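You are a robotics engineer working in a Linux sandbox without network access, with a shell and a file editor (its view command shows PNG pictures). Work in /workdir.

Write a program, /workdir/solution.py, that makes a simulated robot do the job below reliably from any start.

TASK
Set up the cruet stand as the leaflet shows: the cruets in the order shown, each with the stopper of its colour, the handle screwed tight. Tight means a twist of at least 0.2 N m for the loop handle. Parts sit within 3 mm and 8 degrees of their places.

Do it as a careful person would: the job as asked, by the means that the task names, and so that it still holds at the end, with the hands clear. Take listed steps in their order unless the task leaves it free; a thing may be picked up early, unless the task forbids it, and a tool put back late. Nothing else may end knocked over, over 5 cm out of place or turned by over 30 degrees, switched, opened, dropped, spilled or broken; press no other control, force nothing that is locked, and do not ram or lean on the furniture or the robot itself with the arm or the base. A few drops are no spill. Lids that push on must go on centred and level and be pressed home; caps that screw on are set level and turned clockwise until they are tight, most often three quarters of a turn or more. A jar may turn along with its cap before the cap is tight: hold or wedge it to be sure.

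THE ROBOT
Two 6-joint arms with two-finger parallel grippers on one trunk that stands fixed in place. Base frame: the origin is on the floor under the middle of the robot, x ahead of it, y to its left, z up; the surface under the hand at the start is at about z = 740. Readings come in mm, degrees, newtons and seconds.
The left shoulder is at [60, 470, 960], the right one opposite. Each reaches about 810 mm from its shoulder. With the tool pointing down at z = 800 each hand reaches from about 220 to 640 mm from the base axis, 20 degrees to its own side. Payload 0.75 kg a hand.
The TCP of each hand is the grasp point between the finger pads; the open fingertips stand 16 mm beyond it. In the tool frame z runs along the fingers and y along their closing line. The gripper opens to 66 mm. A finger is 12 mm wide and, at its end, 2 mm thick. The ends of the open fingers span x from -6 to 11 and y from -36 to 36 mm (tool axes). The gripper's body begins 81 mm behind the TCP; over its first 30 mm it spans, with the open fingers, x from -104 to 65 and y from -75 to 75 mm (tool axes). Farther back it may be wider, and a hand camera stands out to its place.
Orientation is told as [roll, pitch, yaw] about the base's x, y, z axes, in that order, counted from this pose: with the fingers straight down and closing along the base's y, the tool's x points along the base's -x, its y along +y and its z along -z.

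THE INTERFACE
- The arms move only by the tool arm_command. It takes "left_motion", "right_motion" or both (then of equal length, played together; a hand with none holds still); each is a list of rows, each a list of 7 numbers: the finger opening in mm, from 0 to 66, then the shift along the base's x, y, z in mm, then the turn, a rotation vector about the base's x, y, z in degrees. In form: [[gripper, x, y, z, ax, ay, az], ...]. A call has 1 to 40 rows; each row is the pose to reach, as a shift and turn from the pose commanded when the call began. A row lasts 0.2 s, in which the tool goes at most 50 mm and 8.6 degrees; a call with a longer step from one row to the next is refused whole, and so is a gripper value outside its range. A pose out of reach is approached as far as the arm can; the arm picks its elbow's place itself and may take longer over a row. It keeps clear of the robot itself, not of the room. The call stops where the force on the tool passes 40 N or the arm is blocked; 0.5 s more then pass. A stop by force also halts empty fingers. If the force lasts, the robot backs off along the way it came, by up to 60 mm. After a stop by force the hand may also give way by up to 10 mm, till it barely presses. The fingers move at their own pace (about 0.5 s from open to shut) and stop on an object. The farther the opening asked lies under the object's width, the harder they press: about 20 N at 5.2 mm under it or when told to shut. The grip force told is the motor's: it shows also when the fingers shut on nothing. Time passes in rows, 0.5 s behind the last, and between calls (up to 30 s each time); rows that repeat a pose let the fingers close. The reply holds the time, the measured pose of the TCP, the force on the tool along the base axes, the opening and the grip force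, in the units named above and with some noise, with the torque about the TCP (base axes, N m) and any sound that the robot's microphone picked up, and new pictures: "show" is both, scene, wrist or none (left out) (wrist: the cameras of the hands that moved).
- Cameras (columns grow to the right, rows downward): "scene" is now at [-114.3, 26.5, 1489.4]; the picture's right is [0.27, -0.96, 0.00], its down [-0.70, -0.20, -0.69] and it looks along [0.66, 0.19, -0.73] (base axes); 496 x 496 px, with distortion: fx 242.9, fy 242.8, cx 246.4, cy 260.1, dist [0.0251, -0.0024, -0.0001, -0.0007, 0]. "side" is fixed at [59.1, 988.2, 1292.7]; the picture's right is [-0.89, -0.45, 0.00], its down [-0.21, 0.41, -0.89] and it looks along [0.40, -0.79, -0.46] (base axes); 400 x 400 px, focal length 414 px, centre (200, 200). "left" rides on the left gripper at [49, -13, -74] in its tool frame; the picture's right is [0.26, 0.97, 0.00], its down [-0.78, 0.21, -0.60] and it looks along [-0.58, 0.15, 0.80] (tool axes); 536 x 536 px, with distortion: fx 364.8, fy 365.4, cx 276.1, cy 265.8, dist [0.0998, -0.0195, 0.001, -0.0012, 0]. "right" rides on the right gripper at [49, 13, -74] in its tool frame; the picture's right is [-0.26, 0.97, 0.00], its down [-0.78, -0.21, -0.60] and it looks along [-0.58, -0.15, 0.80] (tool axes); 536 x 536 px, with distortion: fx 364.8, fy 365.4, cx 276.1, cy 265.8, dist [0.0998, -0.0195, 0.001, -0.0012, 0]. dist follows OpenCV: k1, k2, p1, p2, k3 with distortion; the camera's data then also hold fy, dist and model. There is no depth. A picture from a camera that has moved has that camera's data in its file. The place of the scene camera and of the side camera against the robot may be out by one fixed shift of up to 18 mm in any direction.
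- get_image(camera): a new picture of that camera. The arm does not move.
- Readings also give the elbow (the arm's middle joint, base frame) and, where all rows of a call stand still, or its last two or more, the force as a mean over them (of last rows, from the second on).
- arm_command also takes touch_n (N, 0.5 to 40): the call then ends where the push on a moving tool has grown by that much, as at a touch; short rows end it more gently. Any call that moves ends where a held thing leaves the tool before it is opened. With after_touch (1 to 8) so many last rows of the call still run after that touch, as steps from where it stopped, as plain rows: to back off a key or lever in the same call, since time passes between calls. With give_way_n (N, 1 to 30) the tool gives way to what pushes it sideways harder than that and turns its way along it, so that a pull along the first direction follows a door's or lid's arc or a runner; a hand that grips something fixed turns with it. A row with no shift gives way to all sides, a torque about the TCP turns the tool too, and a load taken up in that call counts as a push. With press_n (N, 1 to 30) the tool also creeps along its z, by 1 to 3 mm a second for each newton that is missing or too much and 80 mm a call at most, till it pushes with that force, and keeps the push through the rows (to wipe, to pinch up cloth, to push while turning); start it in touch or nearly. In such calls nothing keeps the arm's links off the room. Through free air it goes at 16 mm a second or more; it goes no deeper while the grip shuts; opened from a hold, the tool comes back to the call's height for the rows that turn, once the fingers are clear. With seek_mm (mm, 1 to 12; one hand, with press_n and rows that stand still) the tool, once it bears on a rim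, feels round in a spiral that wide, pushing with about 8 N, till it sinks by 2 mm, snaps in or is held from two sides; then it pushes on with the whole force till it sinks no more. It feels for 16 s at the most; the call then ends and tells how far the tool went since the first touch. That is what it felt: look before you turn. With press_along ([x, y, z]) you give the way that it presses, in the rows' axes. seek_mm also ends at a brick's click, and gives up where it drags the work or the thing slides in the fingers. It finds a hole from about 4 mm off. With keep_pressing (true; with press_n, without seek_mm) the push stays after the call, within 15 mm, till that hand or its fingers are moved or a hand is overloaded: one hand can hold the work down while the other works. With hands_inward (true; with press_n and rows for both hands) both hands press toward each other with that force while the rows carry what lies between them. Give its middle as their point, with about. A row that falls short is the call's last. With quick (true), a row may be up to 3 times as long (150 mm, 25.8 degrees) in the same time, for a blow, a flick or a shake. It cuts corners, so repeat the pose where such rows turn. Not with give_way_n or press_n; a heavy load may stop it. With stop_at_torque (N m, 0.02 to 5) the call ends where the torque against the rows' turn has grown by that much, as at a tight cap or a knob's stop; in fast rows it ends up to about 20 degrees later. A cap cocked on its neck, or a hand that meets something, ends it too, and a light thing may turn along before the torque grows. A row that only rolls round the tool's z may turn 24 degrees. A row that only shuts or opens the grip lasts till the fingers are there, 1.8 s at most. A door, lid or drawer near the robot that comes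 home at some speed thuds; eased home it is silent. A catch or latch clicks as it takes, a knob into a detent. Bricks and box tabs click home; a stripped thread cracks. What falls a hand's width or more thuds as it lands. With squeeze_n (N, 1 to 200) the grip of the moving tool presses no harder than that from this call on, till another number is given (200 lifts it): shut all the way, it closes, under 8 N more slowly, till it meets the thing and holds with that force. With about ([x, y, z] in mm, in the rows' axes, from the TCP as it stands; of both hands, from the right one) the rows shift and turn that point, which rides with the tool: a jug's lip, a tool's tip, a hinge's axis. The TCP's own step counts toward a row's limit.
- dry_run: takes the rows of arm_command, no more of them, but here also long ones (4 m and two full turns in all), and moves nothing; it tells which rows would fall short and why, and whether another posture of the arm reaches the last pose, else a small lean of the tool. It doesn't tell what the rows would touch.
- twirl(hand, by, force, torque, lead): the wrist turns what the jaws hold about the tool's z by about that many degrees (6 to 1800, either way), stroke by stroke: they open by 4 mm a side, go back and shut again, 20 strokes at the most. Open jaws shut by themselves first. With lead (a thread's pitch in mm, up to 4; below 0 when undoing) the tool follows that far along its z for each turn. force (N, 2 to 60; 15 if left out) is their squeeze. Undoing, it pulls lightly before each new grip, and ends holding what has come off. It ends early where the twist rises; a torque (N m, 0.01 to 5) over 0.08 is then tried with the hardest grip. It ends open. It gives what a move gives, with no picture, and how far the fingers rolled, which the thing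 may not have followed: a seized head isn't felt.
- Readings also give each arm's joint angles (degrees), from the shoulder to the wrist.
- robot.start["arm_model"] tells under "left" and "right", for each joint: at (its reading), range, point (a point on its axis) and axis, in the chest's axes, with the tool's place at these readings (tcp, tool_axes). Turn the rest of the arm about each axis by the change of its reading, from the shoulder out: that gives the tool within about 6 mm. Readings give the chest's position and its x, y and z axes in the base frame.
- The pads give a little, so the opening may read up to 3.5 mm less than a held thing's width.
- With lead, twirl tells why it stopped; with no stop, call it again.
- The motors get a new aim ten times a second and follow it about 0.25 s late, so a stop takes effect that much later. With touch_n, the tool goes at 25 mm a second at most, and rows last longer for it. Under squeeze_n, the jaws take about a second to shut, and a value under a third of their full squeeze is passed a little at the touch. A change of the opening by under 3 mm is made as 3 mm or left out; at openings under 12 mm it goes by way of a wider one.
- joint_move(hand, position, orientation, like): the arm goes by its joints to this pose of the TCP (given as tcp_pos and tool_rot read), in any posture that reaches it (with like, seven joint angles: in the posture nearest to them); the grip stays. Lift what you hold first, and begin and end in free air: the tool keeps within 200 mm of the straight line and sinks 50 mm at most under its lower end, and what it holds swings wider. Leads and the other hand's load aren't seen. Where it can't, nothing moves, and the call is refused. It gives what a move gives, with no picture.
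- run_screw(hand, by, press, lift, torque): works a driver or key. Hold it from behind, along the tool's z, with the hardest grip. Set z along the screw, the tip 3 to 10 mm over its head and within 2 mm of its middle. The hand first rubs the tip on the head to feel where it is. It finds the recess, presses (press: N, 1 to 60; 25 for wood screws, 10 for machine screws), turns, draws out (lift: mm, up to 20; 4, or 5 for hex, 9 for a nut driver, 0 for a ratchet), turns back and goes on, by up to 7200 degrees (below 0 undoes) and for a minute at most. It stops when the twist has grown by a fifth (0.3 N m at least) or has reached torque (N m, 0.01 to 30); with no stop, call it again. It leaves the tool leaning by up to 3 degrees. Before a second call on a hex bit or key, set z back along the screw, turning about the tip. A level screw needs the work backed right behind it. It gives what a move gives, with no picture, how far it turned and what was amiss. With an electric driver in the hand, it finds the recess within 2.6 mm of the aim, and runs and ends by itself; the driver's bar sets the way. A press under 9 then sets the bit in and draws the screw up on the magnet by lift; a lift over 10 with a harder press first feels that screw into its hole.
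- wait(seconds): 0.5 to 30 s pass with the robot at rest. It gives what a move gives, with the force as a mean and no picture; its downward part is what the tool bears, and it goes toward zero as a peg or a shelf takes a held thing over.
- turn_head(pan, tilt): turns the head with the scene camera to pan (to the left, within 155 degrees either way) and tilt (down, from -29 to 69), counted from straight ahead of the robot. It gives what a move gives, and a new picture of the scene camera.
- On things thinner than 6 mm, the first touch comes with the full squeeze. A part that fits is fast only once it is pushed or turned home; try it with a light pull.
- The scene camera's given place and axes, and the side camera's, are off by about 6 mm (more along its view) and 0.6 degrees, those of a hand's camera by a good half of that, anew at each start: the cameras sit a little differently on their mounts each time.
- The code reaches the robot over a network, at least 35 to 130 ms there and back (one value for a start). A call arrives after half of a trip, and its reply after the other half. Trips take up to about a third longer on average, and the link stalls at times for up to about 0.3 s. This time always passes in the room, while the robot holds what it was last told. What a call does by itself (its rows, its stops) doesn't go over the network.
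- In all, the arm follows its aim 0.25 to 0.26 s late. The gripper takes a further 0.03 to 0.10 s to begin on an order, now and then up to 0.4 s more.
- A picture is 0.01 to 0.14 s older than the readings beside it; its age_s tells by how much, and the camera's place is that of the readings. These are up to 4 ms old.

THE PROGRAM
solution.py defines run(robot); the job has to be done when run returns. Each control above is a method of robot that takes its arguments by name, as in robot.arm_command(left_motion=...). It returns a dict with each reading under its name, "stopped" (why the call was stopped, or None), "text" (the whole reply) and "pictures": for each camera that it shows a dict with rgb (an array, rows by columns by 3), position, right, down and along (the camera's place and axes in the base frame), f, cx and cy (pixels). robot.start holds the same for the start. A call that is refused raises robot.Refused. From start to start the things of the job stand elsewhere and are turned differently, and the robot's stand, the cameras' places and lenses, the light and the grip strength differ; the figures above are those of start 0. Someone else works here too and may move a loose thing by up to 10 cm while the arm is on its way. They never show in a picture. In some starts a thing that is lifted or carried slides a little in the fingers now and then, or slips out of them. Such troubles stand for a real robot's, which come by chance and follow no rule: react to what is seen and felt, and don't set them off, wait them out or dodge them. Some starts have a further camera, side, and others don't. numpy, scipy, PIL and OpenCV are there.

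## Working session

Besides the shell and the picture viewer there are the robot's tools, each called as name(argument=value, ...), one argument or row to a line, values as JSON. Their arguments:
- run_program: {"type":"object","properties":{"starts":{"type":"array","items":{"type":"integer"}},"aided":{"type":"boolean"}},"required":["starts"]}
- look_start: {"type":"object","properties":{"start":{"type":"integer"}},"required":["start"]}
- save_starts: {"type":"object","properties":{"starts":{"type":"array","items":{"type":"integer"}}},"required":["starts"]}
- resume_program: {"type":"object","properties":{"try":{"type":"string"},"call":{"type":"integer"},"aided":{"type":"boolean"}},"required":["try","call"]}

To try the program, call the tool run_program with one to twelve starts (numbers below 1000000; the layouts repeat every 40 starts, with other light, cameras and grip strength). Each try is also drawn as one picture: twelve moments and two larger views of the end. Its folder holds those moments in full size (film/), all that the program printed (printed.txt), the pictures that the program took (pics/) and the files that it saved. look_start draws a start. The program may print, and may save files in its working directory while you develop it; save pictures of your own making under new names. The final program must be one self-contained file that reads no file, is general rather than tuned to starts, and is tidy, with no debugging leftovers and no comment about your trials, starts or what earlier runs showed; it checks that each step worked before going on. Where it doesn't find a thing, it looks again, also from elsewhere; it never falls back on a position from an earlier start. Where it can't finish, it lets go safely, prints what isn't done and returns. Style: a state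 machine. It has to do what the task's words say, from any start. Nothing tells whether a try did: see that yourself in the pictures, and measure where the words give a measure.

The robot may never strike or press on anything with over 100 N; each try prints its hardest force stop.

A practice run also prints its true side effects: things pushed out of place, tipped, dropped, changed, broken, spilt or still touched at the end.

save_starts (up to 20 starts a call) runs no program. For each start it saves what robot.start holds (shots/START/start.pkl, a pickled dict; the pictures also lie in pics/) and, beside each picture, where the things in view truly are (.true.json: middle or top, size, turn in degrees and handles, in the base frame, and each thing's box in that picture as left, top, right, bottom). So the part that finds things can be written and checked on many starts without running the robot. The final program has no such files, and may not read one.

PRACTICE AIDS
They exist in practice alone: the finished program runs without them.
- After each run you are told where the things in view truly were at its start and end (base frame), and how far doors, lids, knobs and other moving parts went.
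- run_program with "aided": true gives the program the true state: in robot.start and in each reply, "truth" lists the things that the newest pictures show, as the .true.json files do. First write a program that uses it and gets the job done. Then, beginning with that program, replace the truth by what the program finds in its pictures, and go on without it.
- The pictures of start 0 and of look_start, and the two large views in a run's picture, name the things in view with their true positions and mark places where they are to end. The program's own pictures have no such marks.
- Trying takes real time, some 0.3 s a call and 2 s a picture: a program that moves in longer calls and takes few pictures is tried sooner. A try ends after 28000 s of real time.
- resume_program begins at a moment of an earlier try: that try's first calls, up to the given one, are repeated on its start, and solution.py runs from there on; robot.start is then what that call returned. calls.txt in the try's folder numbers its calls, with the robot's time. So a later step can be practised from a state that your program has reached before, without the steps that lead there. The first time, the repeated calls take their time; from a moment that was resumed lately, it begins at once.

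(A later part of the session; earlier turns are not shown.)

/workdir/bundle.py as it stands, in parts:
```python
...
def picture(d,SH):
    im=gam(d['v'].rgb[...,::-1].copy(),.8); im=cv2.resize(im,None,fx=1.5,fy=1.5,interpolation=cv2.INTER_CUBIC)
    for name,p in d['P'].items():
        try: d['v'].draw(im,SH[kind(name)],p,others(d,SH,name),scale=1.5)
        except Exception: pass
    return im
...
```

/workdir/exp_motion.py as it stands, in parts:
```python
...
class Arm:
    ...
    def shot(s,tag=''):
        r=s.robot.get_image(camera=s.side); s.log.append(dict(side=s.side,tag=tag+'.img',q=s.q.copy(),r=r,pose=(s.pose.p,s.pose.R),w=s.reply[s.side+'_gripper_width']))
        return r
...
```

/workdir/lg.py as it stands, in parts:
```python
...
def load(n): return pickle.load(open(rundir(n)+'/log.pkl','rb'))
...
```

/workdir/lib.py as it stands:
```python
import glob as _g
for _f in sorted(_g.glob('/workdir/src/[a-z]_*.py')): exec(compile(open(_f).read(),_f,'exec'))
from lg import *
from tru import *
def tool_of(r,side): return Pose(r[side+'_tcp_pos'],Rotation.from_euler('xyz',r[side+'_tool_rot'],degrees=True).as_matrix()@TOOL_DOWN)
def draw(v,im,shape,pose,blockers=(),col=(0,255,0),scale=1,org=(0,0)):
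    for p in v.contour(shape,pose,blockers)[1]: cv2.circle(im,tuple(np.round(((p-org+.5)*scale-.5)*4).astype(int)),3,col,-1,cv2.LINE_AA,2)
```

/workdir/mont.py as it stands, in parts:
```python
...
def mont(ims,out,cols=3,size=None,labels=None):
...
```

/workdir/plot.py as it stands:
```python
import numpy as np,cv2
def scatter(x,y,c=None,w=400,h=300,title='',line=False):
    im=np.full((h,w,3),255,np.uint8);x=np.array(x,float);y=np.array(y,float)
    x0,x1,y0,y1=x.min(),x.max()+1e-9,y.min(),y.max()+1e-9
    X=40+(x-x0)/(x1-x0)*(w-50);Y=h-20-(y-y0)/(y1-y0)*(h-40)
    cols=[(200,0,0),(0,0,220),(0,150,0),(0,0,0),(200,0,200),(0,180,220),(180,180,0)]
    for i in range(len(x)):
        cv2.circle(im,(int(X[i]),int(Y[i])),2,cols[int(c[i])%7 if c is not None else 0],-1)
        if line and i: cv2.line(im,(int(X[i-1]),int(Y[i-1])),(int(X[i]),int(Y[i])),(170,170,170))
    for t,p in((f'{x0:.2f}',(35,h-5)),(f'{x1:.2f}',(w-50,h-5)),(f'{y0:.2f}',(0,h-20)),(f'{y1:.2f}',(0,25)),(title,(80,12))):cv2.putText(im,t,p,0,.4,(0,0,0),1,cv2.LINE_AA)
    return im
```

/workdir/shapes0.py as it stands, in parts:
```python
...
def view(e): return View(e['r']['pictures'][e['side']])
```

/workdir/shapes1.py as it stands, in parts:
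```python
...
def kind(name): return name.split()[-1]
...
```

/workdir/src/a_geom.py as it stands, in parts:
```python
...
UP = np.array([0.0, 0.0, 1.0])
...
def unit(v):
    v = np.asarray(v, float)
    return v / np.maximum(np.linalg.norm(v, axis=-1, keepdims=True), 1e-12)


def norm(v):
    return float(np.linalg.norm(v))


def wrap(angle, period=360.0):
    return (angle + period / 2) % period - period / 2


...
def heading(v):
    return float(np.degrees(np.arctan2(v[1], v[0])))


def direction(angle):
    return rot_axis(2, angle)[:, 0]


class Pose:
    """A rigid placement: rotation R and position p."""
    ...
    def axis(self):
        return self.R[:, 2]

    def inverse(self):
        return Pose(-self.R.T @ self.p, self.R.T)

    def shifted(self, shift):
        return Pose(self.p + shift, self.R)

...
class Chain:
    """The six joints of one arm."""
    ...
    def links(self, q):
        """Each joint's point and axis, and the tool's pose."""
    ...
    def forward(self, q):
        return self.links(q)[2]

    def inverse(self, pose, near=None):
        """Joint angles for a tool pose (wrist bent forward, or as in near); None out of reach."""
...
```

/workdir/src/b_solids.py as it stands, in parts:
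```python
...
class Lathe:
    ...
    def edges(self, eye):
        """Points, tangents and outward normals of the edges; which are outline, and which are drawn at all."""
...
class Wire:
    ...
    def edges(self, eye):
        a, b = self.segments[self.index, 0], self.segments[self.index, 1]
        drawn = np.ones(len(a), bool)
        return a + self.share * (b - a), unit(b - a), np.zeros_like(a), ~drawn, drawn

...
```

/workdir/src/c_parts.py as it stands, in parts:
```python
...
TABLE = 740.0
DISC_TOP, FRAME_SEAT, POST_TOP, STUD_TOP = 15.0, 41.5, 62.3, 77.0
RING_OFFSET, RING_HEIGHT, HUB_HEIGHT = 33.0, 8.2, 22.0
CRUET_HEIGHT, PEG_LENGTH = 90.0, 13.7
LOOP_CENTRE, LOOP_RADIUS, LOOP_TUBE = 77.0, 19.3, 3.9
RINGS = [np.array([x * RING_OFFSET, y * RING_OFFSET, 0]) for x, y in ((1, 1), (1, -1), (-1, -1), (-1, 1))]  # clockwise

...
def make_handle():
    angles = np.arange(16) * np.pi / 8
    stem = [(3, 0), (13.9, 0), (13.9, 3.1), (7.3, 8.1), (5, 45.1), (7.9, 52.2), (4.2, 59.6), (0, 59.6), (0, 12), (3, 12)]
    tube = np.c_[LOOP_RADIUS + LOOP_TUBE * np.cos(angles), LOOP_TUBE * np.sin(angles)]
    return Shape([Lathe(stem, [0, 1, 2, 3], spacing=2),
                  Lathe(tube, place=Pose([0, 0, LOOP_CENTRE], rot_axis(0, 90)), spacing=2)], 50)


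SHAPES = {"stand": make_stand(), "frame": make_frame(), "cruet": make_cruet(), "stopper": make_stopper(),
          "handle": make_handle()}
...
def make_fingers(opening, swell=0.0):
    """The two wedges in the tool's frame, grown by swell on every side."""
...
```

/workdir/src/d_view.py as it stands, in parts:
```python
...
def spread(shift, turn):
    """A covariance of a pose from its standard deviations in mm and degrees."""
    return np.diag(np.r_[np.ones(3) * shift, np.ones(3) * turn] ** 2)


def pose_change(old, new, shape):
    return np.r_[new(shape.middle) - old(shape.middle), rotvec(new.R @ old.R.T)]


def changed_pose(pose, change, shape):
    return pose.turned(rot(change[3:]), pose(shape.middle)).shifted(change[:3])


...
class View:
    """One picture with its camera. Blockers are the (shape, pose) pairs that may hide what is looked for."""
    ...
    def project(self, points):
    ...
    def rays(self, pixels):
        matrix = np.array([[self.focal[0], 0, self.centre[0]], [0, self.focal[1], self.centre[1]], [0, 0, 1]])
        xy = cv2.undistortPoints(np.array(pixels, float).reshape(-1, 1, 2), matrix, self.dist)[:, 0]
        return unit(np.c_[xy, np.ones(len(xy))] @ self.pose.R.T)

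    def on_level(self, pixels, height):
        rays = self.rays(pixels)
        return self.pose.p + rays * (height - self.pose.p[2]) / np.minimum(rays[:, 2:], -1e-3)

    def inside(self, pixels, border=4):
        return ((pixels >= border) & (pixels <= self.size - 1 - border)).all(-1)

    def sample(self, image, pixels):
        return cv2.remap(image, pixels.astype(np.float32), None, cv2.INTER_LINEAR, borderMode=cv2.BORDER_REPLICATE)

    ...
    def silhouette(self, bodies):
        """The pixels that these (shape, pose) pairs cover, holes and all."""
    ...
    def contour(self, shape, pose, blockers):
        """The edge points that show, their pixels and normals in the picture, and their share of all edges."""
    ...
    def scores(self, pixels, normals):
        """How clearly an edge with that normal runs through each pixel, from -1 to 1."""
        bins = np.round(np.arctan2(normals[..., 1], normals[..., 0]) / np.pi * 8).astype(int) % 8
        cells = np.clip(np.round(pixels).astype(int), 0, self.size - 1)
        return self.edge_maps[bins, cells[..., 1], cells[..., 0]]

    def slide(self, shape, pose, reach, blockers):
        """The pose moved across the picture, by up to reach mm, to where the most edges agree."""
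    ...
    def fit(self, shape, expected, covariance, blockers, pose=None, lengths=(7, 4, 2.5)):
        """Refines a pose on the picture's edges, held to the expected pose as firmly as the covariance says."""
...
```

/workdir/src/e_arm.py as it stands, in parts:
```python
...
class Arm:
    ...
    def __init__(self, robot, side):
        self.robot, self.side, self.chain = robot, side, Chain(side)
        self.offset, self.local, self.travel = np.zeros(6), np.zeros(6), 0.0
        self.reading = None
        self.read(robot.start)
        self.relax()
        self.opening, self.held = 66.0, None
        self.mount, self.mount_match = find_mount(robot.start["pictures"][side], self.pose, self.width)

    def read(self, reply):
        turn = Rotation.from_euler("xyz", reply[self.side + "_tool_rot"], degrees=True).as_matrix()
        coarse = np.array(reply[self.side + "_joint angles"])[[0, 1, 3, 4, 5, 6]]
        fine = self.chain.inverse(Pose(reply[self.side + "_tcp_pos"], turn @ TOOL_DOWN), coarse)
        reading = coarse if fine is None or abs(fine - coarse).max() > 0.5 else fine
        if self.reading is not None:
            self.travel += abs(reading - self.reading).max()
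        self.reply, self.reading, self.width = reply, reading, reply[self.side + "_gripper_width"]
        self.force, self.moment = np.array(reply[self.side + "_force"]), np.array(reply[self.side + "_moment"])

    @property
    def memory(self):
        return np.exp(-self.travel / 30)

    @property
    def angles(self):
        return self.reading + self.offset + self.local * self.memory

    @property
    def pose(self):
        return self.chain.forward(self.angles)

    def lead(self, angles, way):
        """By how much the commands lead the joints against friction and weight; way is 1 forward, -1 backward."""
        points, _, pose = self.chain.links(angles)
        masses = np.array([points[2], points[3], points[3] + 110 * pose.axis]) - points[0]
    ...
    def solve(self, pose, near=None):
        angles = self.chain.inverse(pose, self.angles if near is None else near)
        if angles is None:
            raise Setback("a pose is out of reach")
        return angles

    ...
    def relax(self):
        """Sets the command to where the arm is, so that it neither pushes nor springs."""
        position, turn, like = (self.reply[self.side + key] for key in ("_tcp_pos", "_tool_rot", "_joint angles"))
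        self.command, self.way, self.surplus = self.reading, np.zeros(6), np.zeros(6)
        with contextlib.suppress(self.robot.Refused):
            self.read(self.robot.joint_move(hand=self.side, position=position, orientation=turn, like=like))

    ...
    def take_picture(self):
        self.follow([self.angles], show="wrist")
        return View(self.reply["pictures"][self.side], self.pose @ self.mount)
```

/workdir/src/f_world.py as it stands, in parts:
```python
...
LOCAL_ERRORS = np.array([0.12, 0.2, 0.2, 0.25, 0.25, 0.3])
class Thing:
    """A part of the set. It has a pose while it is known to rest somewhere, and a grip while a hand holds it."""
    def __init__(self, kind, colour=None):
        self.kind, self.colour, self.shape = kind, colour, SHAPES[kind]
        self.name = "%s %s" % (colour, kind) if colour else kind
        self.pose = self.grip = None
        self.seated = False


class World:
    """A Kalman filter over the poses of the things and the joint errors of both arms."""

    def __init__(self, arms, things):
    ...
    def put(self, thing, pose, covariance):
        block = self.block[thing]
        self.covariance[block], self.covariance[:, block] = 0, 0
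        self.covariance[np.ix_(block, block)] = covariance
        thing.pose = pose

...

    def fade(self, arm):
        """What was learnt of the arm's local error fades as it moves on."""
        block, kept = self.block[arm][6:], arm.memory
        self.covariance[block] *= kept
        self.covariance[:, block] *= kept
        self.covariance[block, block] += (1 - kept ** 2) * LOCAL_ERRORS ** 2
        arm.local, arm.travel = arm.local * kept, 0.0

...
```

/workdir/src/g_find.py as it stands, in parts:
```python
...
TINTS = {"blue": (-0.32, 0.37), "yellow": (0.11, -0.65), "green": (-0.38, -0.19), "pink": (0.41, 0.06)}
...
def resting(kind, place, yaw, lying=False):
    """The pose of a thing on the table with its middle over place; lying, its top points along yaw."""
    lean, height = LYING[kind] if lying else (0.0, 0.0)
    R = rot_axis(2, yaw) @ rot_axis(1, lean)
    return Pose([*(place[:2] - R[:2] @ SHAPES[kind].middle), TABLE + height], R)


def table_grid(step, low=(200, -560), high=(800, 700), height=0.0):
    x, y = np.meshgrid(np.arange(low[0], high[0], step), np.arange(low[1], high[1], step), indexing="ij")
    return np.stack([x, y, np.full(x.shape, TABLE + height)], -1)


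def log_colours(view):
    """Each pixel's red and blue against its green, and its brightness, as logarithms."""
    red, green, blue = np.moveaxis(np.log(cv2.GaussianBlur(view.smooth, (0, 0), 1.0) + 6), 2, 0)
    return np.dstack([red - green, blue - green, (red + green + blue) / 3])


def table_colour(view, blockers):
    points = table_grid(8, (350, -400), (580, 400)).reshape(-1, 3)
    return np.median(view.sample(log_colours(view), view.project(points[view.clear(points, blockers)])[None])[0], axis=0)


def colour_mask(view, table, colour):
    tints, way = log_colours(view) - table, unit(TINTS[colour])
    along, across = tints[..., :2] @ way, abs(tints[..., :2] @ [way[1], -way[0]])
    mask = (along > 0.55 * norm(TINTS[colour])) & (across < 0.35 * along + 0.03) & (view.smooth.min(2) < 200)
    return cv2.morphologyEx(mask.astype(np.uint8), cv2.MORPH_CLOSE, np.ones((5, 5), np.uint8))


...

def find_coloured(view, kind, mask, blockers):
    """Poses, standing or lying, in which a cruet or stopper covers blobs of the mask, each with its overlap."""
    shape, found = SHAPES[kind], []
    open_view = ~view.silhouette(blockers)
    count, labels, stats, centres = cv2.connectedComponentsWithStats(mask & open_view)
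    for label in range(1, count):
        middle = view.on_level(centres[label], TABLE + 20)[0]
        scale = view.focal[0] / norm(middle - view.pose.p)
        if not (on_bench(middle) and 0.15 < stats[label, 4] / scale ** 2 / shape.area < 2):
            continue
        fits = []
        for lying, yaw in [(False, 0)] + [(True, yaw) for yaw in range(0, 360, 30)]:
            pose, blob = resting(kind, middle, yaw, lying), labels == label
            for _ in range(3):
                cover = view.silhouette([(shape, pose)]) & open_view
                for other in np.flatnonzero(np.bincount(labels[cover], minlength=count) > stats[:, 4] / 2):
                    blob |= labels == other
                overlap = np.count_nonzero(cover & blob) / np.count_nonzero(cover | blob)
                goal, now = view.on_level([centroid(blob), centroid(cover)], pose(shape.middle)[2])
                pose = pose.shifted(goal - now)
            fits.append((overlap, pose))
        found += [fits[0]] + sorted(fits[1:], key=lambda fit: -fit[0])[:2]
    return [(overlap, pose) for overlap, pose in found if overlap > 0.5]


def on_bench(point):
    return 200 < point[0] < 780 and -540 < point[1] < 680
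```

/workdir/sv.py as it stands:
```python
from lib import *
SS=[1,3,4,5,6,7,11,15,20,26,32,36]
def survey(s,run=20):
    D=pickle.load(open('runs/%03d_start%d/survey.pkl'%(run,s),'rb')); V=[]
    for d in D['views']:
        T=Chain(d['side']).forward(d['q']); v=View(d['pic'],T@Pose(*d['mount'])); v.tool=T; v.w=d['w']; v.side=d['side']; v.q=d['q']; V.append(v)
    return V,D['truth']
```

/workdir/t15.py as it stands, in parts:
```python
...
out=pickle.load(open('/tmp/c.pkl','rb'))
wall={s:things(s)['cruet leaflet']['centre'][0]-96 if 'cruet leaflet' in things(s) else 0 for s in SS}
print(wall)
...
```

```bash
cd /workdir && python3 - <<'E'
p='/workdir/src/e_arm.py'; s=open(p).read()
s=s.replace('''        self.offset, self.local, self.travel = np.zeros(6), np.zeros(6), 0.0
        self.reading = None
        self.read(robot.start)
        self.relax()
''','''        self.read(robot.start)
        self.offset, self.local, self.anchor = np.zeros(6), np.zeros(6), self.reading
        self.relax()
''')
s=s.replace('''        reading = coarse if fine is None or abs(fine - coarse).max() > 0.5 else fine
        if self.reading is not None:
            self.travel += abs(reading - self.reading).max()
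        self.reply, self.reading, self.width = reply, reading, reply[self.side + "_gripper_width"]
''','''        self.reading = coarse if fine is None or abs(fine - coarse).max() > 0.5 else fine
        self.reply, self.width = reply, reply[self.side + "_gripper_width"]
''')
s=s.replace('''    @property
    def memory(self):
        return np.exp(-self.travel / 30)

    @property
    def angles(self):
        return self.reading + self.offset + self.local * self.memory
''','''    def memory(self, reading):
        return np.exp(-abs(reading - self.anchor).max() / 30)

    def corrected(self, reading):
        return reading + self.offset + self.local * self.memory(reading)

    @property
    def angles(self):
        return self.corrected(self.reading)
''')
s=s.replace('''        return View(self.reply["pictures"][self.side], self.pose @ self.mount)
''','''        return Shot(self, self.reply["pictures"][self.side])


class Shot(View):
    """A picture of a hand's camera. Its pose follows what is learnt of the arm's errors, also later on."""

    def __init__(self, arm, picture):
        super().__init__(picture)
        self.arm, self.reading, self.width = arm, arm.reading, arm.width
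        self.locate()

    def locate(self):
        self.angles = self.arm.corrected(self.reading)
        self.tool = self.arm.chain.forward(self.angles)
        self.pose = self.tool @ self.arm.mount
''')
open(p,'w').write(s)

p='/workdir/src/f_world.py'; s=open(p).read()
a=s.index('    def fade(self')
s=s[:a]+'''    def enter(self, shot):
        """Turns to a picture: what was learnt of the arm's local error elsewhere fades."""
        arm = shot.arm
        block, kept = self.block[arm][6:], arm.memory(shot.reading)
        self.covariance[block] *= kept
        self.covariance[:, block] *= kept
        self.covariance[block, block] += (1 - kept ** 2) * LOCAL_ERRORS ** 2
        arm.local, arm.anchor = arm.local * kept, shot.reading
        shot.locate()

    def rates(self, shot, thing):
        """How each error moves the thing as the camera sees it."""
        points, axes, _ = shot.arm.chain.links(shot.angles)
        joints = np.r_[np.radians(np.cross(axes, thing.middle - points)).T, axes.T]
        rates = np.zeros((6, len(self.covariance)))
        rates[:, self.block[shot.arm]], rates[:, self.block[thing]] = np.tile(-joints, 2), np.eye(6)
        return rates

    def doubt(self, shot, thing):
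        rates = self.rates(shot, thing)
        return rates @ self.covariance @ rates.T + spread(0.5, 0.5)

    def learn(self, shot, thing, sighting):
        """Takes a sighting in, unless it is at odds with what is known."""
        sight = sighting.pose(thing.shape.middle) - shot.pose.p
        noise = np.linalg.inv(sighting.information + np.linalg.inv(spread(30, 30)))
        miss = pose_change(thing.pose, sighting.pose, thing.shape) + noise @ sighting.pull
        noise += spread(0.15 + 0.001 * norm(sight), 0.5)
        noise[:3, :3] += np.outer(sight, sight) * (0.008 + 0.4 / thing.shape.area ** 0.5 * norm(sight) / 200) ** 2
        rates = self.rates(shot, thing)
        weight = np.linalg.inv(rates @ self.covariance @ rates.T + noise)
        if miss @ weight @ miss > 30:
            return False
        gain = self.covariance @ rates.T @ weight
        change = gain @ miss
        self.covariance -= gain @ rates @ self.covariance
        self.covariance = (self.covariance + self.covariance.T) / 2
        for arm in self.arms:
            arm.offset, arm.local = arm.offset + change[self.block[arm][:6]], arm.local + change[self.block[arm][6:]]
        for each in self.things:
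            if each.pose:
                each.pose = changed_pose(each.pose, change[self.block[each]], each.shape)
        shot.locate()
        return True

    def blockers(self, shot, apart=None):
        placed = [(thing.shape, thing.pose) for thing in self.things if thing.pose and thing is not apart]
        held = [(thing.shape, shot.tool @ thing.grip) for thing in [shot.arm.held] if thing and thing is not apart]
        return [(make_fingers(shot.width, 0.6), shot.tool)] + held + placed

    def sight(self, shot, thing):
        """Fits a thing near where it is thought to be."""
        doubt, blockers = self.doubt(shot, thing), self.blockers(shot, thing)
        pose = shot.slide(thing.shape, thing.pose, 3 * np.sqrt(np.linalg.eigvalsh(doubt[:3, :3])[-1]), blockers)
        return shot.fit(thing.shape, thing.pose, doubt, blockers, pose)
'''
s=s.replace('''        self.seated = False
''','''        self.seated = False

    @property
    def middle(self):
        return self.pose(self.shape.middle)
''')
open(p,'w').write(s)

p='/workdir/src/g_find.py'; s=open(p).read()
s=s.replace('''def on_bench''','''def find_metal(view, kind, blockers, step=1.5):
    """Poses on the table in which the low edges of a metal part, seen from above, agree with the picture's."""
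    shape, level, found = SHAPES[kind], DISC_TOP if kind == "stand" else RING_HEIGHT, []
    grid = table_grid(step, height=level)
    pixels = view.project(grid)
    shown = view.inside(pixels) & (view.sample(np.float32(view.silhouette(blockers)), pixels) == 0)
    if not shown.any():
        return []
    box = ndimage.find_objects(shown.astype(int))[0]
    grid, pixels, shown = grid[box], pixels[box], shown[box]
    maps = [view.scores(pixels, (view.project(grid + direction(22.5 * k)) - pixels)[..., ::-1] * [1, -1]) * shown
            for k in range(8)]
    reach = int(80 / step)
    maps = np.pad([cv2.GaussianBlur(each, (0, 0), 0.8) for each in maps], ((0, 0), (reach, reach), (reach, reach)))
    stances = {"stand": [(0, False)], "frame": [(yaw, False) for yaw in range(0, 90, 6)],
               "handle": [(yaw, True) for yaw in range(0, 360, 10)] + [(yaw, False) for yaw in range(0, 180, 20)]}
    for yaw, lying in stances[kind]:
        pose = resting(kind, np.zeros(2), yaw, lying)
        points, tangents, _, _, drawn = shape.edges(pose.inverse()(UP * 1e4))
        low = np.flatnonzero(drawn & (abs(pose(points)[:, 2] - TABLE - level) < 6))[::2]
        total = np.zeros(shown.shape, np.float32)
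        for point, tangent in zip(pose(points[low]), tangents[low] @ pose.R.T):
            x, y = np.round(point[:2] / step).astype(int) + reach
            total += maps[round(heading(tangent) / 22.5) % 8, x:x + len(total), y:y + len(total[0])]
        best = np.unravel_index(total.argmax(), total.shape)
        found.append((total[best] / (len(low) + 30), pose.shifted(grid[best] * [1, 1, 0])))
    return sorted(found, key=lambda fit: -fit[0])[:3]


def on_bench''')
open(p,'w').write(s)
E
cat > t16.py <<'E'
from sv import *
import time
out=[]
TN={'stand':'cruet stand','frame':'ring frame','handle':'loop handle'}
for s in SS:
    V,T=survey(s); t0=time.time()
    for i,v in enumerate(V):
        if i<2: continue
        F=[(make_fingers(v.w,1),v.tool)]
        for k in TN:
            t=T[TN[k]]; sh=SHAPES[k]
            for o,p in find_metal(v,k,F):
                g=v.fit(sh,p,spread([10,10,8],[2,2,6]),F)
                d=norm((p(sh.middle)-t['centre'])[:2]); dy=wrap(heading(g.pose.R[:,0])-t['yaw'],90) if k=='frame' else wrap(heading(g.pose.axis)-t['yaw']+90) if k=='handle' else 0
                out.append((s,i,k,round(float(o),2),round(g.match,2),round(float(g.share),2),round(d),round(dy),d<40 and abs(dy)<12,p(sh.middle).round()[:2]))
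    print(s,round(time.time()-t0,1),end='; ')
pickle.dump(out,open('/tmp/m.pkl','wb'))
from plot import scatter
ims=[]
for k in TN:
    o=[x for x in out if x[2]==k]
    ims.append(scatter([x[3] for x in o],[x[4] for x in o],[2 if x[8] else (0 if x[6]<40 else 1) for x in o],500,450,k+' score vs match'))
    print(); print(k,[(s,max([x[3]+x[4] for x in o if x[0]==s and x[8]]+[0]).__round__(2),max([x[3]+x[4] for x in o if x[0]==s and not x[8]]+[0]).__round__(2)) for s in SS])
cv2.imwrite('v/a.png',np.hstack(ims))
E
python3 t16.py
```

```text
1 5.5; 3 5.0; 4 5.0; 5 5.2; 6 5.9; 7 5.7; 11 5.7; 15 5.7; 20 5.7; 26 5.5; 32 5.3; 36 5.2; 
stand [(1, 1.1, 0.37), (3, 0.78, 0.37), (4, 0.86, 0.38), (5, 0.79, 0.42), (6, 0.98, 0.36), (7, 1.04, 0.36), (11, 1.08, 0.53), (15, 0.9, 0.43), (20, 0.98, 0.4), (26, 0.86, 0.32), (32, 0.87, 0.34), (36, 0.9, 0.56)]

frame [(1, 1.21, 0.52), (3, 1.22, 0.36), (4, 0.98, 0.42), (5, 1.16, 0.42), (6, 1.12, 0.48), (7, 1.23, 0.49), (11, 1.05, 0.31), (15, 1.04, 0.51), (20, 0.96, 0.28), (26, 1.07, 0.52), (32, 1.08, 0.36), (36, 0.96, 0.37)]

handle [(1, 0, 0.71), (3, 0, 0.66), (4, 0, 0.5), (5, 0, 0.73), (6, 0, 0.56), (7, 0, 0.54), (11, 0, 0.72), (15, 0, 0.57), (20, 0, 0.56), (26, 0, 0.74), (32, 0, 0.54), (36, 0, 0.63)]
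```

```bash
cd /workdir && sed -i 's/place=Pose(\[0, 0, LOOP_CENTRE\], rot_axis(0, 90))/place=Pose([0, 0, LOOP_CENTRE], rot_axis(1, 90))/; s/LOOP_CENTRE, LOOP_RADIUS, LOOP_TUBE = 77.0, 19.3, 3.9/LOOP_CENTRE, LOOP_RADIUS, LOOP_TUBE = 77.0, 19.0, 3.7/' src/c_parts.py && python3 t16.py | tail -1 && python3 - <<'E'
from sv import *
ims=[]
for s in SS:
    V,T=survey(s); t=T['loop handle']; c=np.array(t['centre']); sh=SHAPES['handle']
    F=lambda v:[(make_fingers(v.w,1),v.tool)]
    p0=resting('handle',c,t['yaw']-90,True)
    vs=sorted([v for v in V[2:] if v.contour(sh,p0,F(v))[3]>.7],key=lambda v:norm(v.pose.p-c))
    if not vs: print(s,'none'); continue
    v=vs[0]; g=v.fit(sh,p0,spread([10,10,8],[2,2,6]),F(v),v.slide(sh,p0,30,F(v)))
    o=np.round(v.project(g.pose(sh.middle))-80).astype(int).clip(0,376); im=cv2.resize(gam(v.rgb[o[1]:o[1]+160,o[0]:o[0]+160,::-1].copy(),.8),None,fx=2.4,fy=2.4,interpolation=cv2.INTER_CUBIC)
    draw(v,im,sh,g.pose,F(v),scale=2.4,org=o); cv2.putText(im,'%d %.2f'%(s,g.match),(4,16),0,.5,(0,255,255)); ims.append(im)
mont(ims,'v/a.jpg',4)
E
```

```text
handle [(1, 0, 0.73), (3, 0.82, 0.67), (4, 0.58, 0.71), (5, 0, 0.73), (6, 0.72, 0.74), (7, 0.73, 0.67), (11, 0.69, 0.78), (15, 0.85, 0.69), (20, 0, 0.8), (26, 0.77, 0.74), (32, 0, 0.66), (36, 0.79, 0.82)]
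32 none
```

View /workdir/v/a.jpg

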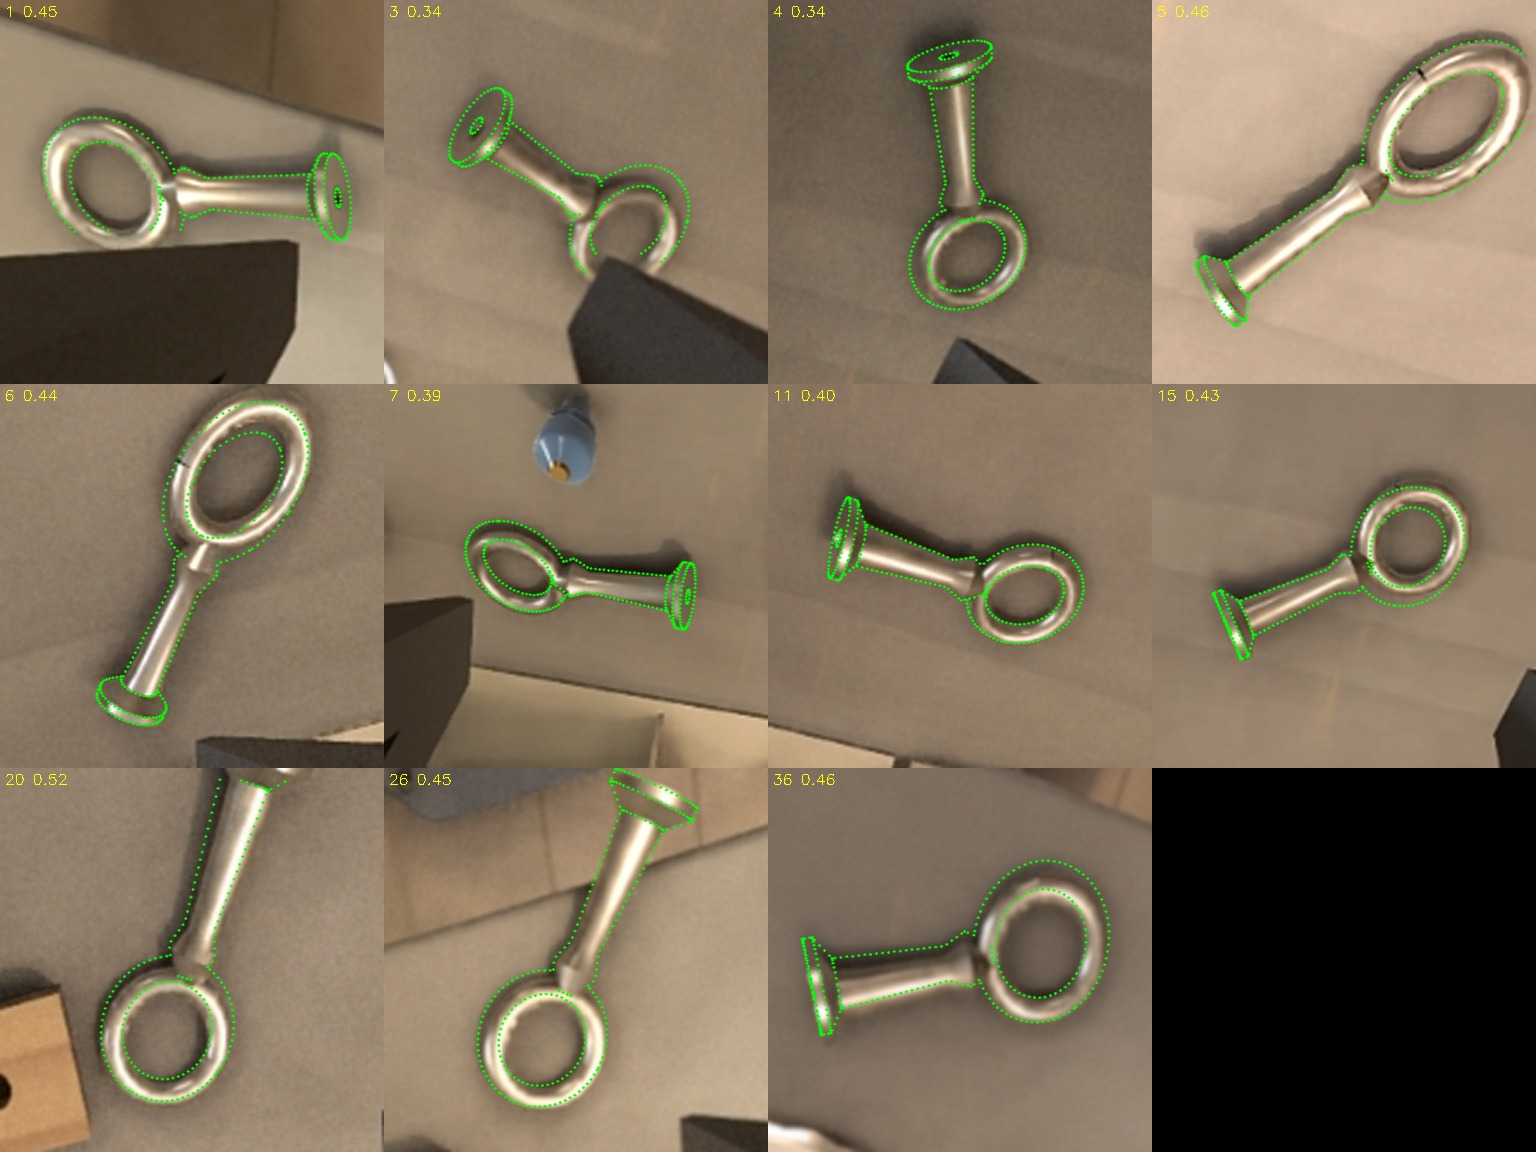

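```bash
cd /workdir && python3 - <<'E'
p='/workdir/src/g_find.py'; s=open(p).read()
s=s.replace('def find_metal(view, kind, blockers, step=1.5):','def find_metal(view, kind, blockers, wall, step=1.5):').replace('grid = table_grid(step, height=level)','grid = table_grid(step, high=(wall, 700), height=level)')
s=s.replace('def find_coloured(view, kind, mask, blockers):','def find_coloured(view, kind, mask, blockers, wall):')
s=s.replace('''        if not (on_bench(middle) and 0.15 < stats[label, 4] / scale ** 2 / shape.area < 2):
''','''        on_bench = 180 < middle[0] < wall + 2 * shape.middle[2] and -560 < middle[1] < 700
        if not (on_bench and 0.15 < stats[label, 4] / scale ** 2 / shape.area < 2):
''')
s=s.replace('if overlap > 0.5]','if overlap > 0.5 and pose.p[0] < wall]')
s=s[:s.index('def on_bench')].rstrip()+'\n'
s=s.replace('''def colour_mask(view, table, colour):
    tints, way = log_colours(view) - table, unit(TINTS[colour])
''','''def colour_mask(view, tints, colour):
    way = unit(TINTS[colour])
''')
open(p,'w').write(s)
E
cat > src/h_scene.py <<'E'


# ---------------------------------------------------------------- keeping track of the scene

LEAST_SCORE = {"stand": 0.62, "frame": 0.7, "handle": 0.6, "cruet": 1.0, "stopper": 0.85}


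class Scene(World):
    """Finds the things in pictures and follows them from picture to picture."""

    def __init__(self, arms, things):
        super().__init__(arms, things)
        self.table_colour, self.wall = {}, 800.0

    def tints(self, shot):
        """The picture's colours against those of the table."""
        if shot.tints is None:
            shot.tints = log_colours(shot) - self.table_colour[shot.arm]
        return shot.tints

    def coloured(self, shot, thing, pose):
        """The share of a thing's outline that is filled with its colour."""
        cover = shot.silhouette([(thing.shape, pose)])
        if thing.kind == "cruet":
            cover &= ~shot.silhouette(self.blockers(shot, thing)[:1])
        return colour_mask(shot, self.tints(shot), thing.colour)[cover].sum() / max(cover.sum(), 1)

    def follow(self, shot, thing):
        """Sights a thing where it is thought to be. True if it is there, False if not, None if it can't be told."""
        if shot.contour(thing.shape, thing.pose, self.blockers(shot, thing))[3] < 0.3:
            return None
        sighting = self.sight(shot, thing)
        there = sighting.match > 0.2 and (not thing.colour or self.coloured(shot, thing, sighting.pose) > 0.3)
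        if there and self.learn(shot, thing, sighting):
            return True
        return False if sighting.share > 0.7 else None

    def candidates(self, shot, thing):
        blockers = self.blockers(shot, thing)
        if thing.colour:
            rough = find_coloured(shot, thing.kind, colour_mask(shot, self.tints(shot), thing.colour), blockers, self.wall)
        else:
            rough = find_metal(shot, thing.kind, blockers, self.wall)
        for score, pose in rough:
            sighting = shot.fit(thing.shape, pose, spread([10, 10, 6], [2, 2, 10]), blockers)
            yield (score + sighting.match) * min(1, 0.5 + 0.6 * sighting.share), pose, sighting, shot

    def find(self, thing, shots):
        """Looks for a thing all over these pictures."""
        for shot in shots:
            shot.locate()
        found = [candidate for shot in shots for candidate in self.candidates(shot, thing)]
        score, pose, sighting, first = max(found, key=lambda candidate: candidate[0], default=(0, None, None, None))
        self.score = score
        if score < LEAST_SCORE[thing.kind]:
            return False
        lean = 0.3 if pose.axis[2] > 0.9 else 2.5
        self.put(thing, pose, spread([30, 30, lean], [lean, lean, 20]))
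        self.enter(first)
        self.learn(first, thing, sighting)
        self.seen = []
        for shot in shots:
            if shot is not first:
                self.enter(shot)
                self.seen.append(self.follow(shot, thing))
        return True
E
sed -i 's/        self.arm, self.reading, self.width = arm, arm.reading, arm.width/        self.arm, self.reading, self.width, self.tints = arm, arm.reading, arm.width, None/' src/e_arm.py
cat >> sv.py <<'E'
TN={'stand':'cruet stand','frame':'ring frame','handle':'loop handle'}
def shots(s,run=20):
    D=pickle.load(open('runs/%03d_start%d/survey.pkl'%(run,s),'rb')); A={}; S=[]
    for d in D['views']:
        if d['side'] not in A:
            a=A[d['side']]=object.__new__(Arm); a.side=d['side']; a.chain=Chain(a.side); a.offset=np.zeros(6); a.local=np.zeros(6); a.anchor=d['q']; a.mount=Pose(*d['mount']); a.held=None
        a=A[d['side']]; a.reading=d['q']; a.width=d['w']; S.append(Shot(a,d['pic']))
    things=[Thing('cruet',c) for c in TINTS]+[Thing('stand'),Thing('frame')]+[Thing('stopper',c) for c in TINTS]+[Thing('handle')]
    W=Scene(list(A.values()),things)
    for a in A.values(): W.table_colour[a]=np.median([table_colour(v,W.blockers(v)) for v in S[2:] if v.arm is a][:2],axis=0)
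    return W,S,D['truth']
E
cat > t17.py <<'E'
from sv import *
import time
for s in (eval(sys.argv[1]) if len(sys.argv)>1 else SS):
    W,S,T=shots(s); t0=time.time(); o=[]
    for t in W.things:
        if t.kind=='stopper': W.wall=T['cruet leaflet']['centre'][0]-96
        ok=W.find(t,S); t.info='%.2f%s'%(W.score,''.join({True:'+',False:'-',None:''}[x] for x in W.seen) if ok else '?')
    for t in W.things:
        x=T[TN.get(t.kind,t.name)]
        o.append('%s%s %s '%((t.colour or '')[:1],t.kind[:3],t.info)+('%.0f%s'%(norm((t.middle-x['centre'])[:2]),'' if (t.pose.axis[2]<.5)==(x['tilt']>45) else '!') if t.pose else ''))
    print(s,'%.0fs'%(time.time()-t0),' | '.join(o))
E
python3 t17.py
```

```text
1 14s bcru 1.30++ 9 | ycru 1.44++ 8 | gcru 1.31+++ 12 | pcru 1.35++ 9 | sta 1.12+++ 9 | fra 1.20+++ 10 | bsto 1.15+++ 10 | ysto 1.13+++ 11 | gsto 1.11++ 6 | psto 1.12++ 6 | han 0.86++ 8
3 11s bcru 1.13 3 | ycru 1.35+++ 3 | gcru 1.28+ 3 | pcru 1.34++ 3 | sta 0.77+++ 3 | fra 1.22++ 1 | bsto 1.13 3 | ysto 1.12 3 | gsto 1.18-++ 3 | psto 1.41++ 3 | han 0.65+ 4
4 11s bcru 1.49 3 | ycru 1.45++ 4 | gcru 1.34 2 | pcru 1.42+ 4 | sta 0.89++ 2 | fra 1.17+++ 2 | bsto 1.01 4 | ysto 1.55+ 4 | gsto 1.05+++ 4 | psto 1.17 3 | han 0.59? 
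5 11s bcru 1.37+ 1 | ycru 1.31++ 3 | gcru 1.34+ 3 | pcru 1.42++ 3 | sta 0.82++ 3 | fra 1.17++ 0 | bsto 1.24++ 2 | ysto 1.31++ 2 | gsto 0.97 3 | psto 1.34+ 1 | han 0.78+++ 2
6 12s bcru 1.57+ 1 | ycru 1.59+ 5 | gcru 1.35++ 2 | pcru 1.43+++ 6 | sta 1.00+ 1 | fra 1.07++ 2 | bsto 1.29+++ 2 | ysto 1.34+ 2 | gsto 1.21+++ 5 | psto 0.00?  | han 0.77+++ 4
7 13s bcru 1.37+++ 5 | ycru 1.40+++ 3 | gcru 1.28++ 4 | pcru 1.58 4 | sta 1.09+++ 4 | fra 1.24 5 | bsto 1.09++ 4 | ysto 1.53+ 3 | gsto 1.13+ 4 | psto 1.40+ 3 | han 0.71+++ 0
11 13s bcru 1.43+++ 4 | ycru 1.34++ 4 | gcru 1.25++ 4 | pcru 1.33+++ 6 | sta 1.10+ 3 | fra 0.97+++ 4 | bsto 1.32+ 3 | ysto 1.34+ 3 | gsto 1.09++ 2 | psto 1.12+ 3 | han 0.73+++ 4
15 11s bcru 1.30+++ 7 | ycru 1.37+++ 6 | gcru 1.52+ 6 | pcru 1.49++ 6 | sta 0.71++ 6 | fra 1.05+++ 5 | bsto 0.98+ 8 | ysto 1.42++ 5 | gsto 1.06-+ 7 | psto 1.10--- 16! | han 0.84+ 3
20 11s bcru 1.23++ 11 | ycru 1.29++ 14 | gcru 1.25++ 13 | pcru 1.35+++ 11 | sta 1.14+ 9 | fra 0.98+++ 8 | bsto 1.28+ 8 | ysto 1.50 10 | gsto 1.04+ 13 | psto 1.23++ 13 | han 0.72+ 15
26 11s bcru 1.26+++ 7 | ycru 1.35+++ 7 | gcru 1.27++ 6 | pcru 1.26++ 7 | sta 1.02+++ 5 | fra 1.06+++ 5 | bsto 1.00--- 18! | ysto 1.39+ 6 | gsto 1.01++ 4 | psto 1.05++-- 17! | han 0.77+ 7
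32 12s bcru 1.39+++ 2 | ycru 1.35++ 2 | gcru 1.31+ 2 | pcru 1.43++ 1 | sta 0.96++ 4 | fra 1.08+++ 4 | bsto 1.19++ 3 | ysto 1.07+-- 7! | gsto 0.98-- 3 | psto 1.26+++ 2 | han 0.76+++ 4
36 12s bcru 1.36++ 5 | ycru 1.66+ 4 | gcru 1.31+++ 5 | pcru 1.47+ 4 | sta 0.97+++ 6 | fra 0.88++ 8 | bsto 1.21+++ 4 | ysto 1.45++ 4 | gsto 1.11--+ 5 | psto 1.09+++++ 5 | han 0.82+ 3
```

```bash
cd /workdir && cat >> src/g_find.py <<'E'


def find_plan_view(masks):
    """The centres, by colour, of four like dots at the corners of a square: the leaflet's view from above."""
    dots = []
    for mask in masks.values():
        _, labels, stats, centres = cv2.connectedComponentsWithStats(ndimage.binary_fill_holes(mask).view(np.uint8))
        dots.append([(centre, area) for centre, (_, _, width, height, area) in zip(centres[1:], stats[1:])
                     if area > 60 and area > 0.6 * width * height and 0.5 < width / height < 2])
    best, least = None, 0.25
    for four in itertools.product(*dots):
        centres, areas = (np.array(column, float) for column in zip(*four))
        order = np.argsort([heading(centre) for centre in centres - centres.mean(0)])
        a, b, c, d = centres[order]
        side = np.sqrt(abs(np.linalg.det([a - c, b - d])) / 2) + 1e-6
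        fault = norm(a - b + c - d) / side + np.log(areas).std() / 3 + abs(np.sqrt(areas.mean()) / side - 0.52)
        if fault < least:
            best, least = {list(masks)[k]: centres[k] for k in order}, fault
    return best, least, 
E
cat > t18.py <<'E'
from sv import *
R={}
for s in SS:
    W,S,T=shots(s)
    for t in W.things[:6]: W.find(t,S)
    off=np.mean([t.middle-T[TN.get(t.kind,t.name)]['centre'] for t in W.things[4:6]],0)*[1,1,0]
    L=[]
    for i,v in enumerate(S):
        v.locate(); op=~v.silhouette(W.blockers(v))
        b,f=find_plan_view({c:colour_mask(v,W.tints(v),c)&op for c in TINTS})
        if b: L.append((i,round(f,2),''.join(c[0] for c in b),v.pose.p-off,v.rays([b[c] for c in TINTS])))
    R[s]=(L,T['cruet leaflet']['centre']); print(s,[x[:3] for x in L],T['cruet leaflet']['centre'],T['cruet leaflet']['yaw'])
    if len(L)>1:
        P=[]
        for k in range(4):
            A=[np.eye(3)-np.outer(x[4][k],x[4][k]) for x in L]; P.append(np.linalg.solve(sum(A),sum(a@x[3] for a,x in zip(A,L))))
        P=np.array(P); print('   ',P.mean(0)-[*R[s][1][:2],0],(P-P.mean(0)).round().ravel())
pickle.dump(R,open('/tmp/leaf.pkl','wb'))
E
python3 t18.py
```

```text
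1 [(0, np.float64(0.14), 'gpby'), (2, np.float64(0.25), 'gpby'), (3, np.float64(0.11), 'gpby')] [824.0, 379.0, 873.0] -90.0
    [ -66.03 -124.43  802.28] [ 11.  23.  18.  11. -22.  19. -10. -22. -18. -12.  22. -18.]
3 [(0, np.float64(0.13), 'gpby'), (2, np.float64(0.15), 'gpby'), (3, np.float64(0.09), 'gpby')] [724.0, 229.0, 873.0] -90.0
    [ -66.81 -129.01  802.37] [ 12.  22.  19.  11. -22.  19. -12. -22. -18. -11.  22. -19.]
4 [(0, np.float64(0.11), 'gpby'), (2, np.float64(0.13), 'gpby'), (3, np.float64(0.08), 'gpby')] [727.0, 281.0, 873.0] -91.0
    [ -66.22 -122.91  799.75] [ 11.  22.  19.  11. -22.  19. -11. -22. -20. -11.  22. -19.]
5 [(0, np.float64(0.13), 'gpby'), (2, np.float64(0.16), 'gpby'), (3, np.float64(0.1), 'gpby')] [724.0, 229.0, 873.0] -90.0
    [ -71.97 -124.32  806.91] [  7.  22.  22.   5. -22.  24.  -9. -22. -20.  -3.  22. -25.]
6 [(0, np.float64(0.12), 'gpby'), (2, np.float64(0.14), 'gpby'), (3, np.float64(0.09), 'gpby')] [719.0, 335.0, 873.0] -90.0
    [ -67.26 -123.49  801.99] [ 11.  22.  19.  10. -22.  20. -11. -22. -19. -10.  23. -20.]
7 [(0, np.float64(0.12), 'gpby'), (2, np.float64(0.14), 'gpby'), (4, np.float64(0.09), 'gpby')] [774.0, 379.0, 873.0] -90.0
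    [ -71.99 -125.3   804.58] [ 11.  22.  19.  12. -22.  18. -11. -22. -19. -12.  22. -19.]
11 [(0, np.float64(0.12), 'gpby'), (2, np.float64(0.13), 'gpby'), (3, np.float64(0.08), 'gpby')] [724.0, 379.0, 873.0] -90.0
    [ -68.1  -126.87  803.87] [ 10.  22.  20.   9. -23.  21.  -9. -21. -21. -10.  23. -20.]
15 [(0, np.float64(0.12), 'gpby'), (2, np.float64(0.13), 'gpby'), (3, np.float64(0.07), 'gpby')] [724.0, 229.0, 873.0] -90.0
    [ -60.72 -126.13  796.87] [ 12.  22.  19.  11. -23.  19. -12. -22. -19. -11.  23. -19.]
20 [(0, np.float64(0.14), 'gpby'), (2, np.float64(0.15), 'gpby'), (3, np.float64(0.1), 'gpby')] [724.0, 229.0, 873.0] -90.0
    [ -75.6  -125.39  812.17] [  9.  22.  20.  11. -21.  19. -10. -22. -19. -11.  21. -19.]
26 [(0, np.float64(0.14), 'gpby'), (2, np.float64(0.16), 'gpby'), (3, np.float64(0.12), 'gpby')] [766.0, 232.0, 873.0] -91.0
    [ -89.45 -128.64  817.03] [ 11.  21.  18.  10. -21.  18. -10. -21. -19. -11.  21. -17.]
32 [(0, np.float64(0.11), 'gpby'), (2, np.float64(0.14), 'gpby'), (3, np.float64(0.08), 'gpby')] [774.0, 279.0, 873.0] -90.0
    [ -76.55 -127.71  809.15] [ 10.  21.  19.   6. -22.  22. -11. -22. -18.  -5.  23. -23.]
36 [(0, np.float64(0.13), 'gpby'), (2, np.float64(0.14), 'gpby'), (3, np.float64(0.09), 'gpby')] [724.0, 329.0, 873.0] -90.0
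    [-100.23 -136.6   826.2 ] [ 16.  22.  13.   6. -22.  20. -19. -22. -10.  -3.  22. -24.]
```

```bash
cd /workdir && python3 - <<'E'
p='/workdir/src/g_find.py'; s=open(p).read()
s=s.replace('    return best, least, \n','    return best\n')
open(p,'w').write(s)
p='/workdir/src/c_parts.py'; s=open(p).read()
s=s.replace('''RINGS = [''','''PLAN_VIEW_HEIGHT, PLAN_VIEW_SETBACK, LEAFLET_HEIGHT = 62.0, 33.0, 270.0
RINGS = [''')
open(p,'w').write(s)
E
cat >> src/h_scene.py <<'E'

    def read_leaflet(self, shots):
        """The cruets' colours clockwise from the far left, and the line where the leaflets stand."""
        orders, places = [], []
        for shot in shots:
            shot.locate()
            open_view = ~shot.silhouette(self.blockers(shot))
            dots = find_plan_view({colour: colour_mask(shot, self.tints(shot), colour) & open_view for colour in TINTS})
            if dots:
                points = shot.on_level(list(dots.values()), TABLE + PLAN_VIEW_HEIGHT)
                first = np.argmax(points[:, 0] + points[:, 1])
                orders.append(tuple(dots)[first:] + tuple(dots)[:first])
                places.append(points[:, 0].mean())
        if orders:
            self.order, self.wall = max(orders, key=orders.count), np.median(places) - PLAN_VIEW_SETBACK
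        self.places = places

    def map_table(self, shots):
        """Where the table is bare, and how high other things stand on it: all that no picture sees through."""
        levels = np.arange(3, 66, 6)
        voxels = np.stack([table_grid(CELL, height=level) for level in levels])
        through, against = np.zeros(voxels.shape[:3], bool), np.zeros(voxels.shape[:3], bool)
        for shot in shots:
            shot.locate()
            tints = self.tints(shot)
            foreign = (np.hypot(tints[..., 0], tints[..., 1]) > 0.11) | (tints[..., 2] < -1.2)
            foreign = cv2.morphologyEx(cv2.medianBlur(np.uint8(foreign), 5), cv2.MORPH_CLOSE, np.ones((9, 9), np.uint8))
            known = cv2.dilate(np.uint8(shot.silhouette(self.blockers(shot))), np.ones((11, 11), np.uint8))
            pixels = shot.project(voxels)
            x, y = np.moveaxis(np.clip(pixels, 0, shot.size - 1).astype(int), -1, 0)
            telling = shot.inside(pixels) & (known[y, x] == 0)
            through |= telling & (foreign[y, x] == 0)
            against |= telling & (foreign[y, x] == 1)
        footprints = sum(relief(thing.shape, thing.pose) for thing in self.things if thing.pose) > 0
        bare = (through[0] | ndimage.binary_dilation(footprints, iterations=2)) & (voxels[0, ..., 0] < self.wall)
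        labels, _ = ndimage.label(ndimage.binary_opening(bare, iterations=3))
        main = labels == np.bincount(labels[labels > 0]).argmax()
        self.on_table = cv2.fillConvexPoly(np.zeros(bare.shape, np.uint8), cv2.convexHull(cv2.findNonZero(np.uint8(main))), 1) > 0
        solid = against & ~through & ndimage.binary_erosion(self.on_table, iterations=2)
        self.clutter = np.cumprod(solid, axis=0).sum(0) * 6.0
        self.on_table &= bare | (self.clutter > 0)
E
cat >> src/g_find.py <<'E'


CELL = 4.0
MAP = table_grid(CELL)


def cells(points):
    """Indices into a map of the table."""
    index = np.clip(np.round((points[..., :2] - MAP[0, 0, :2]) / CELL).astype(int), 0, np.array(MAP.shape[:2]) - 1)
    return index[..., 0], index[..., 1]


def relief(shape, pose):
    """A map of how high the shape stands over the table."""
    heights = np.zeros(MAP.shape[:2], np.float32)
    for piece in sorted((pose(piece) for piece in shape.pieces), key=lambda piece: piece[:, 2].max()):
        outline = cv2.convexHull(np.stack(cells(piece)[::-1], 1).astype(np.int32))
        cv2.fillConvexPoly(heights, outline, float(piece[:, 2].max() - TABLE))
    return heights
E
cat > t19.py <<'E'
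from sv import *
ims=[]
for s in SS:
    W,S,T=shots(s)
    for t in W.things:
        if t.kind=='stopper' and W.wall==800: W.read_leaflet(S)
        W.find(t,S)
    off=np.mean([t.middle-T[TN.get(t.kind,t.name)]['centre'] for t in W.things[4:6]],0)*[1,1,0]
    print(s,W.order,np.array(W.places)-33-off[0]-(T['cruet leaflet']['centre'][0]-100))
    W.map_table(S)
    H=np.maximum(W.clutter,0); im=np.dstack([W.on_table*70.,W.on_table*70.,W.on_table*70+H*2.8])
    for t in W.things:
        if t.pose: im[...,1]+=(relief(t.shape,t.pose)>0)*120
    im=cv2.resize(im.clip(0,255).astype(np.uint8)[::-1,::-1],None,fx=1.7,fy=1.7,interpolation=cv2.INTER_NEAREST); ims.append(im)
mont(ims,'v/a.png',3,None,SS)
E
python3 t19.py
```

```text
1 ('blue', 'yellow', 'green', 'pink') [3.95 0.79 7.73]
3 ('blue', 'yellow', 'green', 'pink') [0.08 6.24 6.02]
4 ('blue', 'yellow', 'green', 'pink') [-0.48  2.82  4.4 ]
5 ('blue', 'yellow', 'green', 'pink') [2.6  5.84 6.71]
6 ('blue', 'yellow', 'green', 'pink') [4.79 7.42 6.87]
7 ('blue', 'yellow', 'green', 'pink') [-1.48  3.05  4.9 ]
11 ('blue', 'yellow', 'green', 'pink') [1.13 4.79 5.3 ]
15 ('blue', 'yellow', 'green', 'pink') [-0.6   3.45  3.49]
20 ('blue', 'yellow', 'green', 'pink') [2.3  7.12 7.71]
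26 ('blue', 'yellow', 'green', 'pink') [-4.5   2.64  2.28]
32 ('blue', 'yellow', 'green', 'pink') [-1.1   3.8   2.91]
36 ('blue', 'yellow', 'green', 'pink') [-3.63  0.42  0.61]
```

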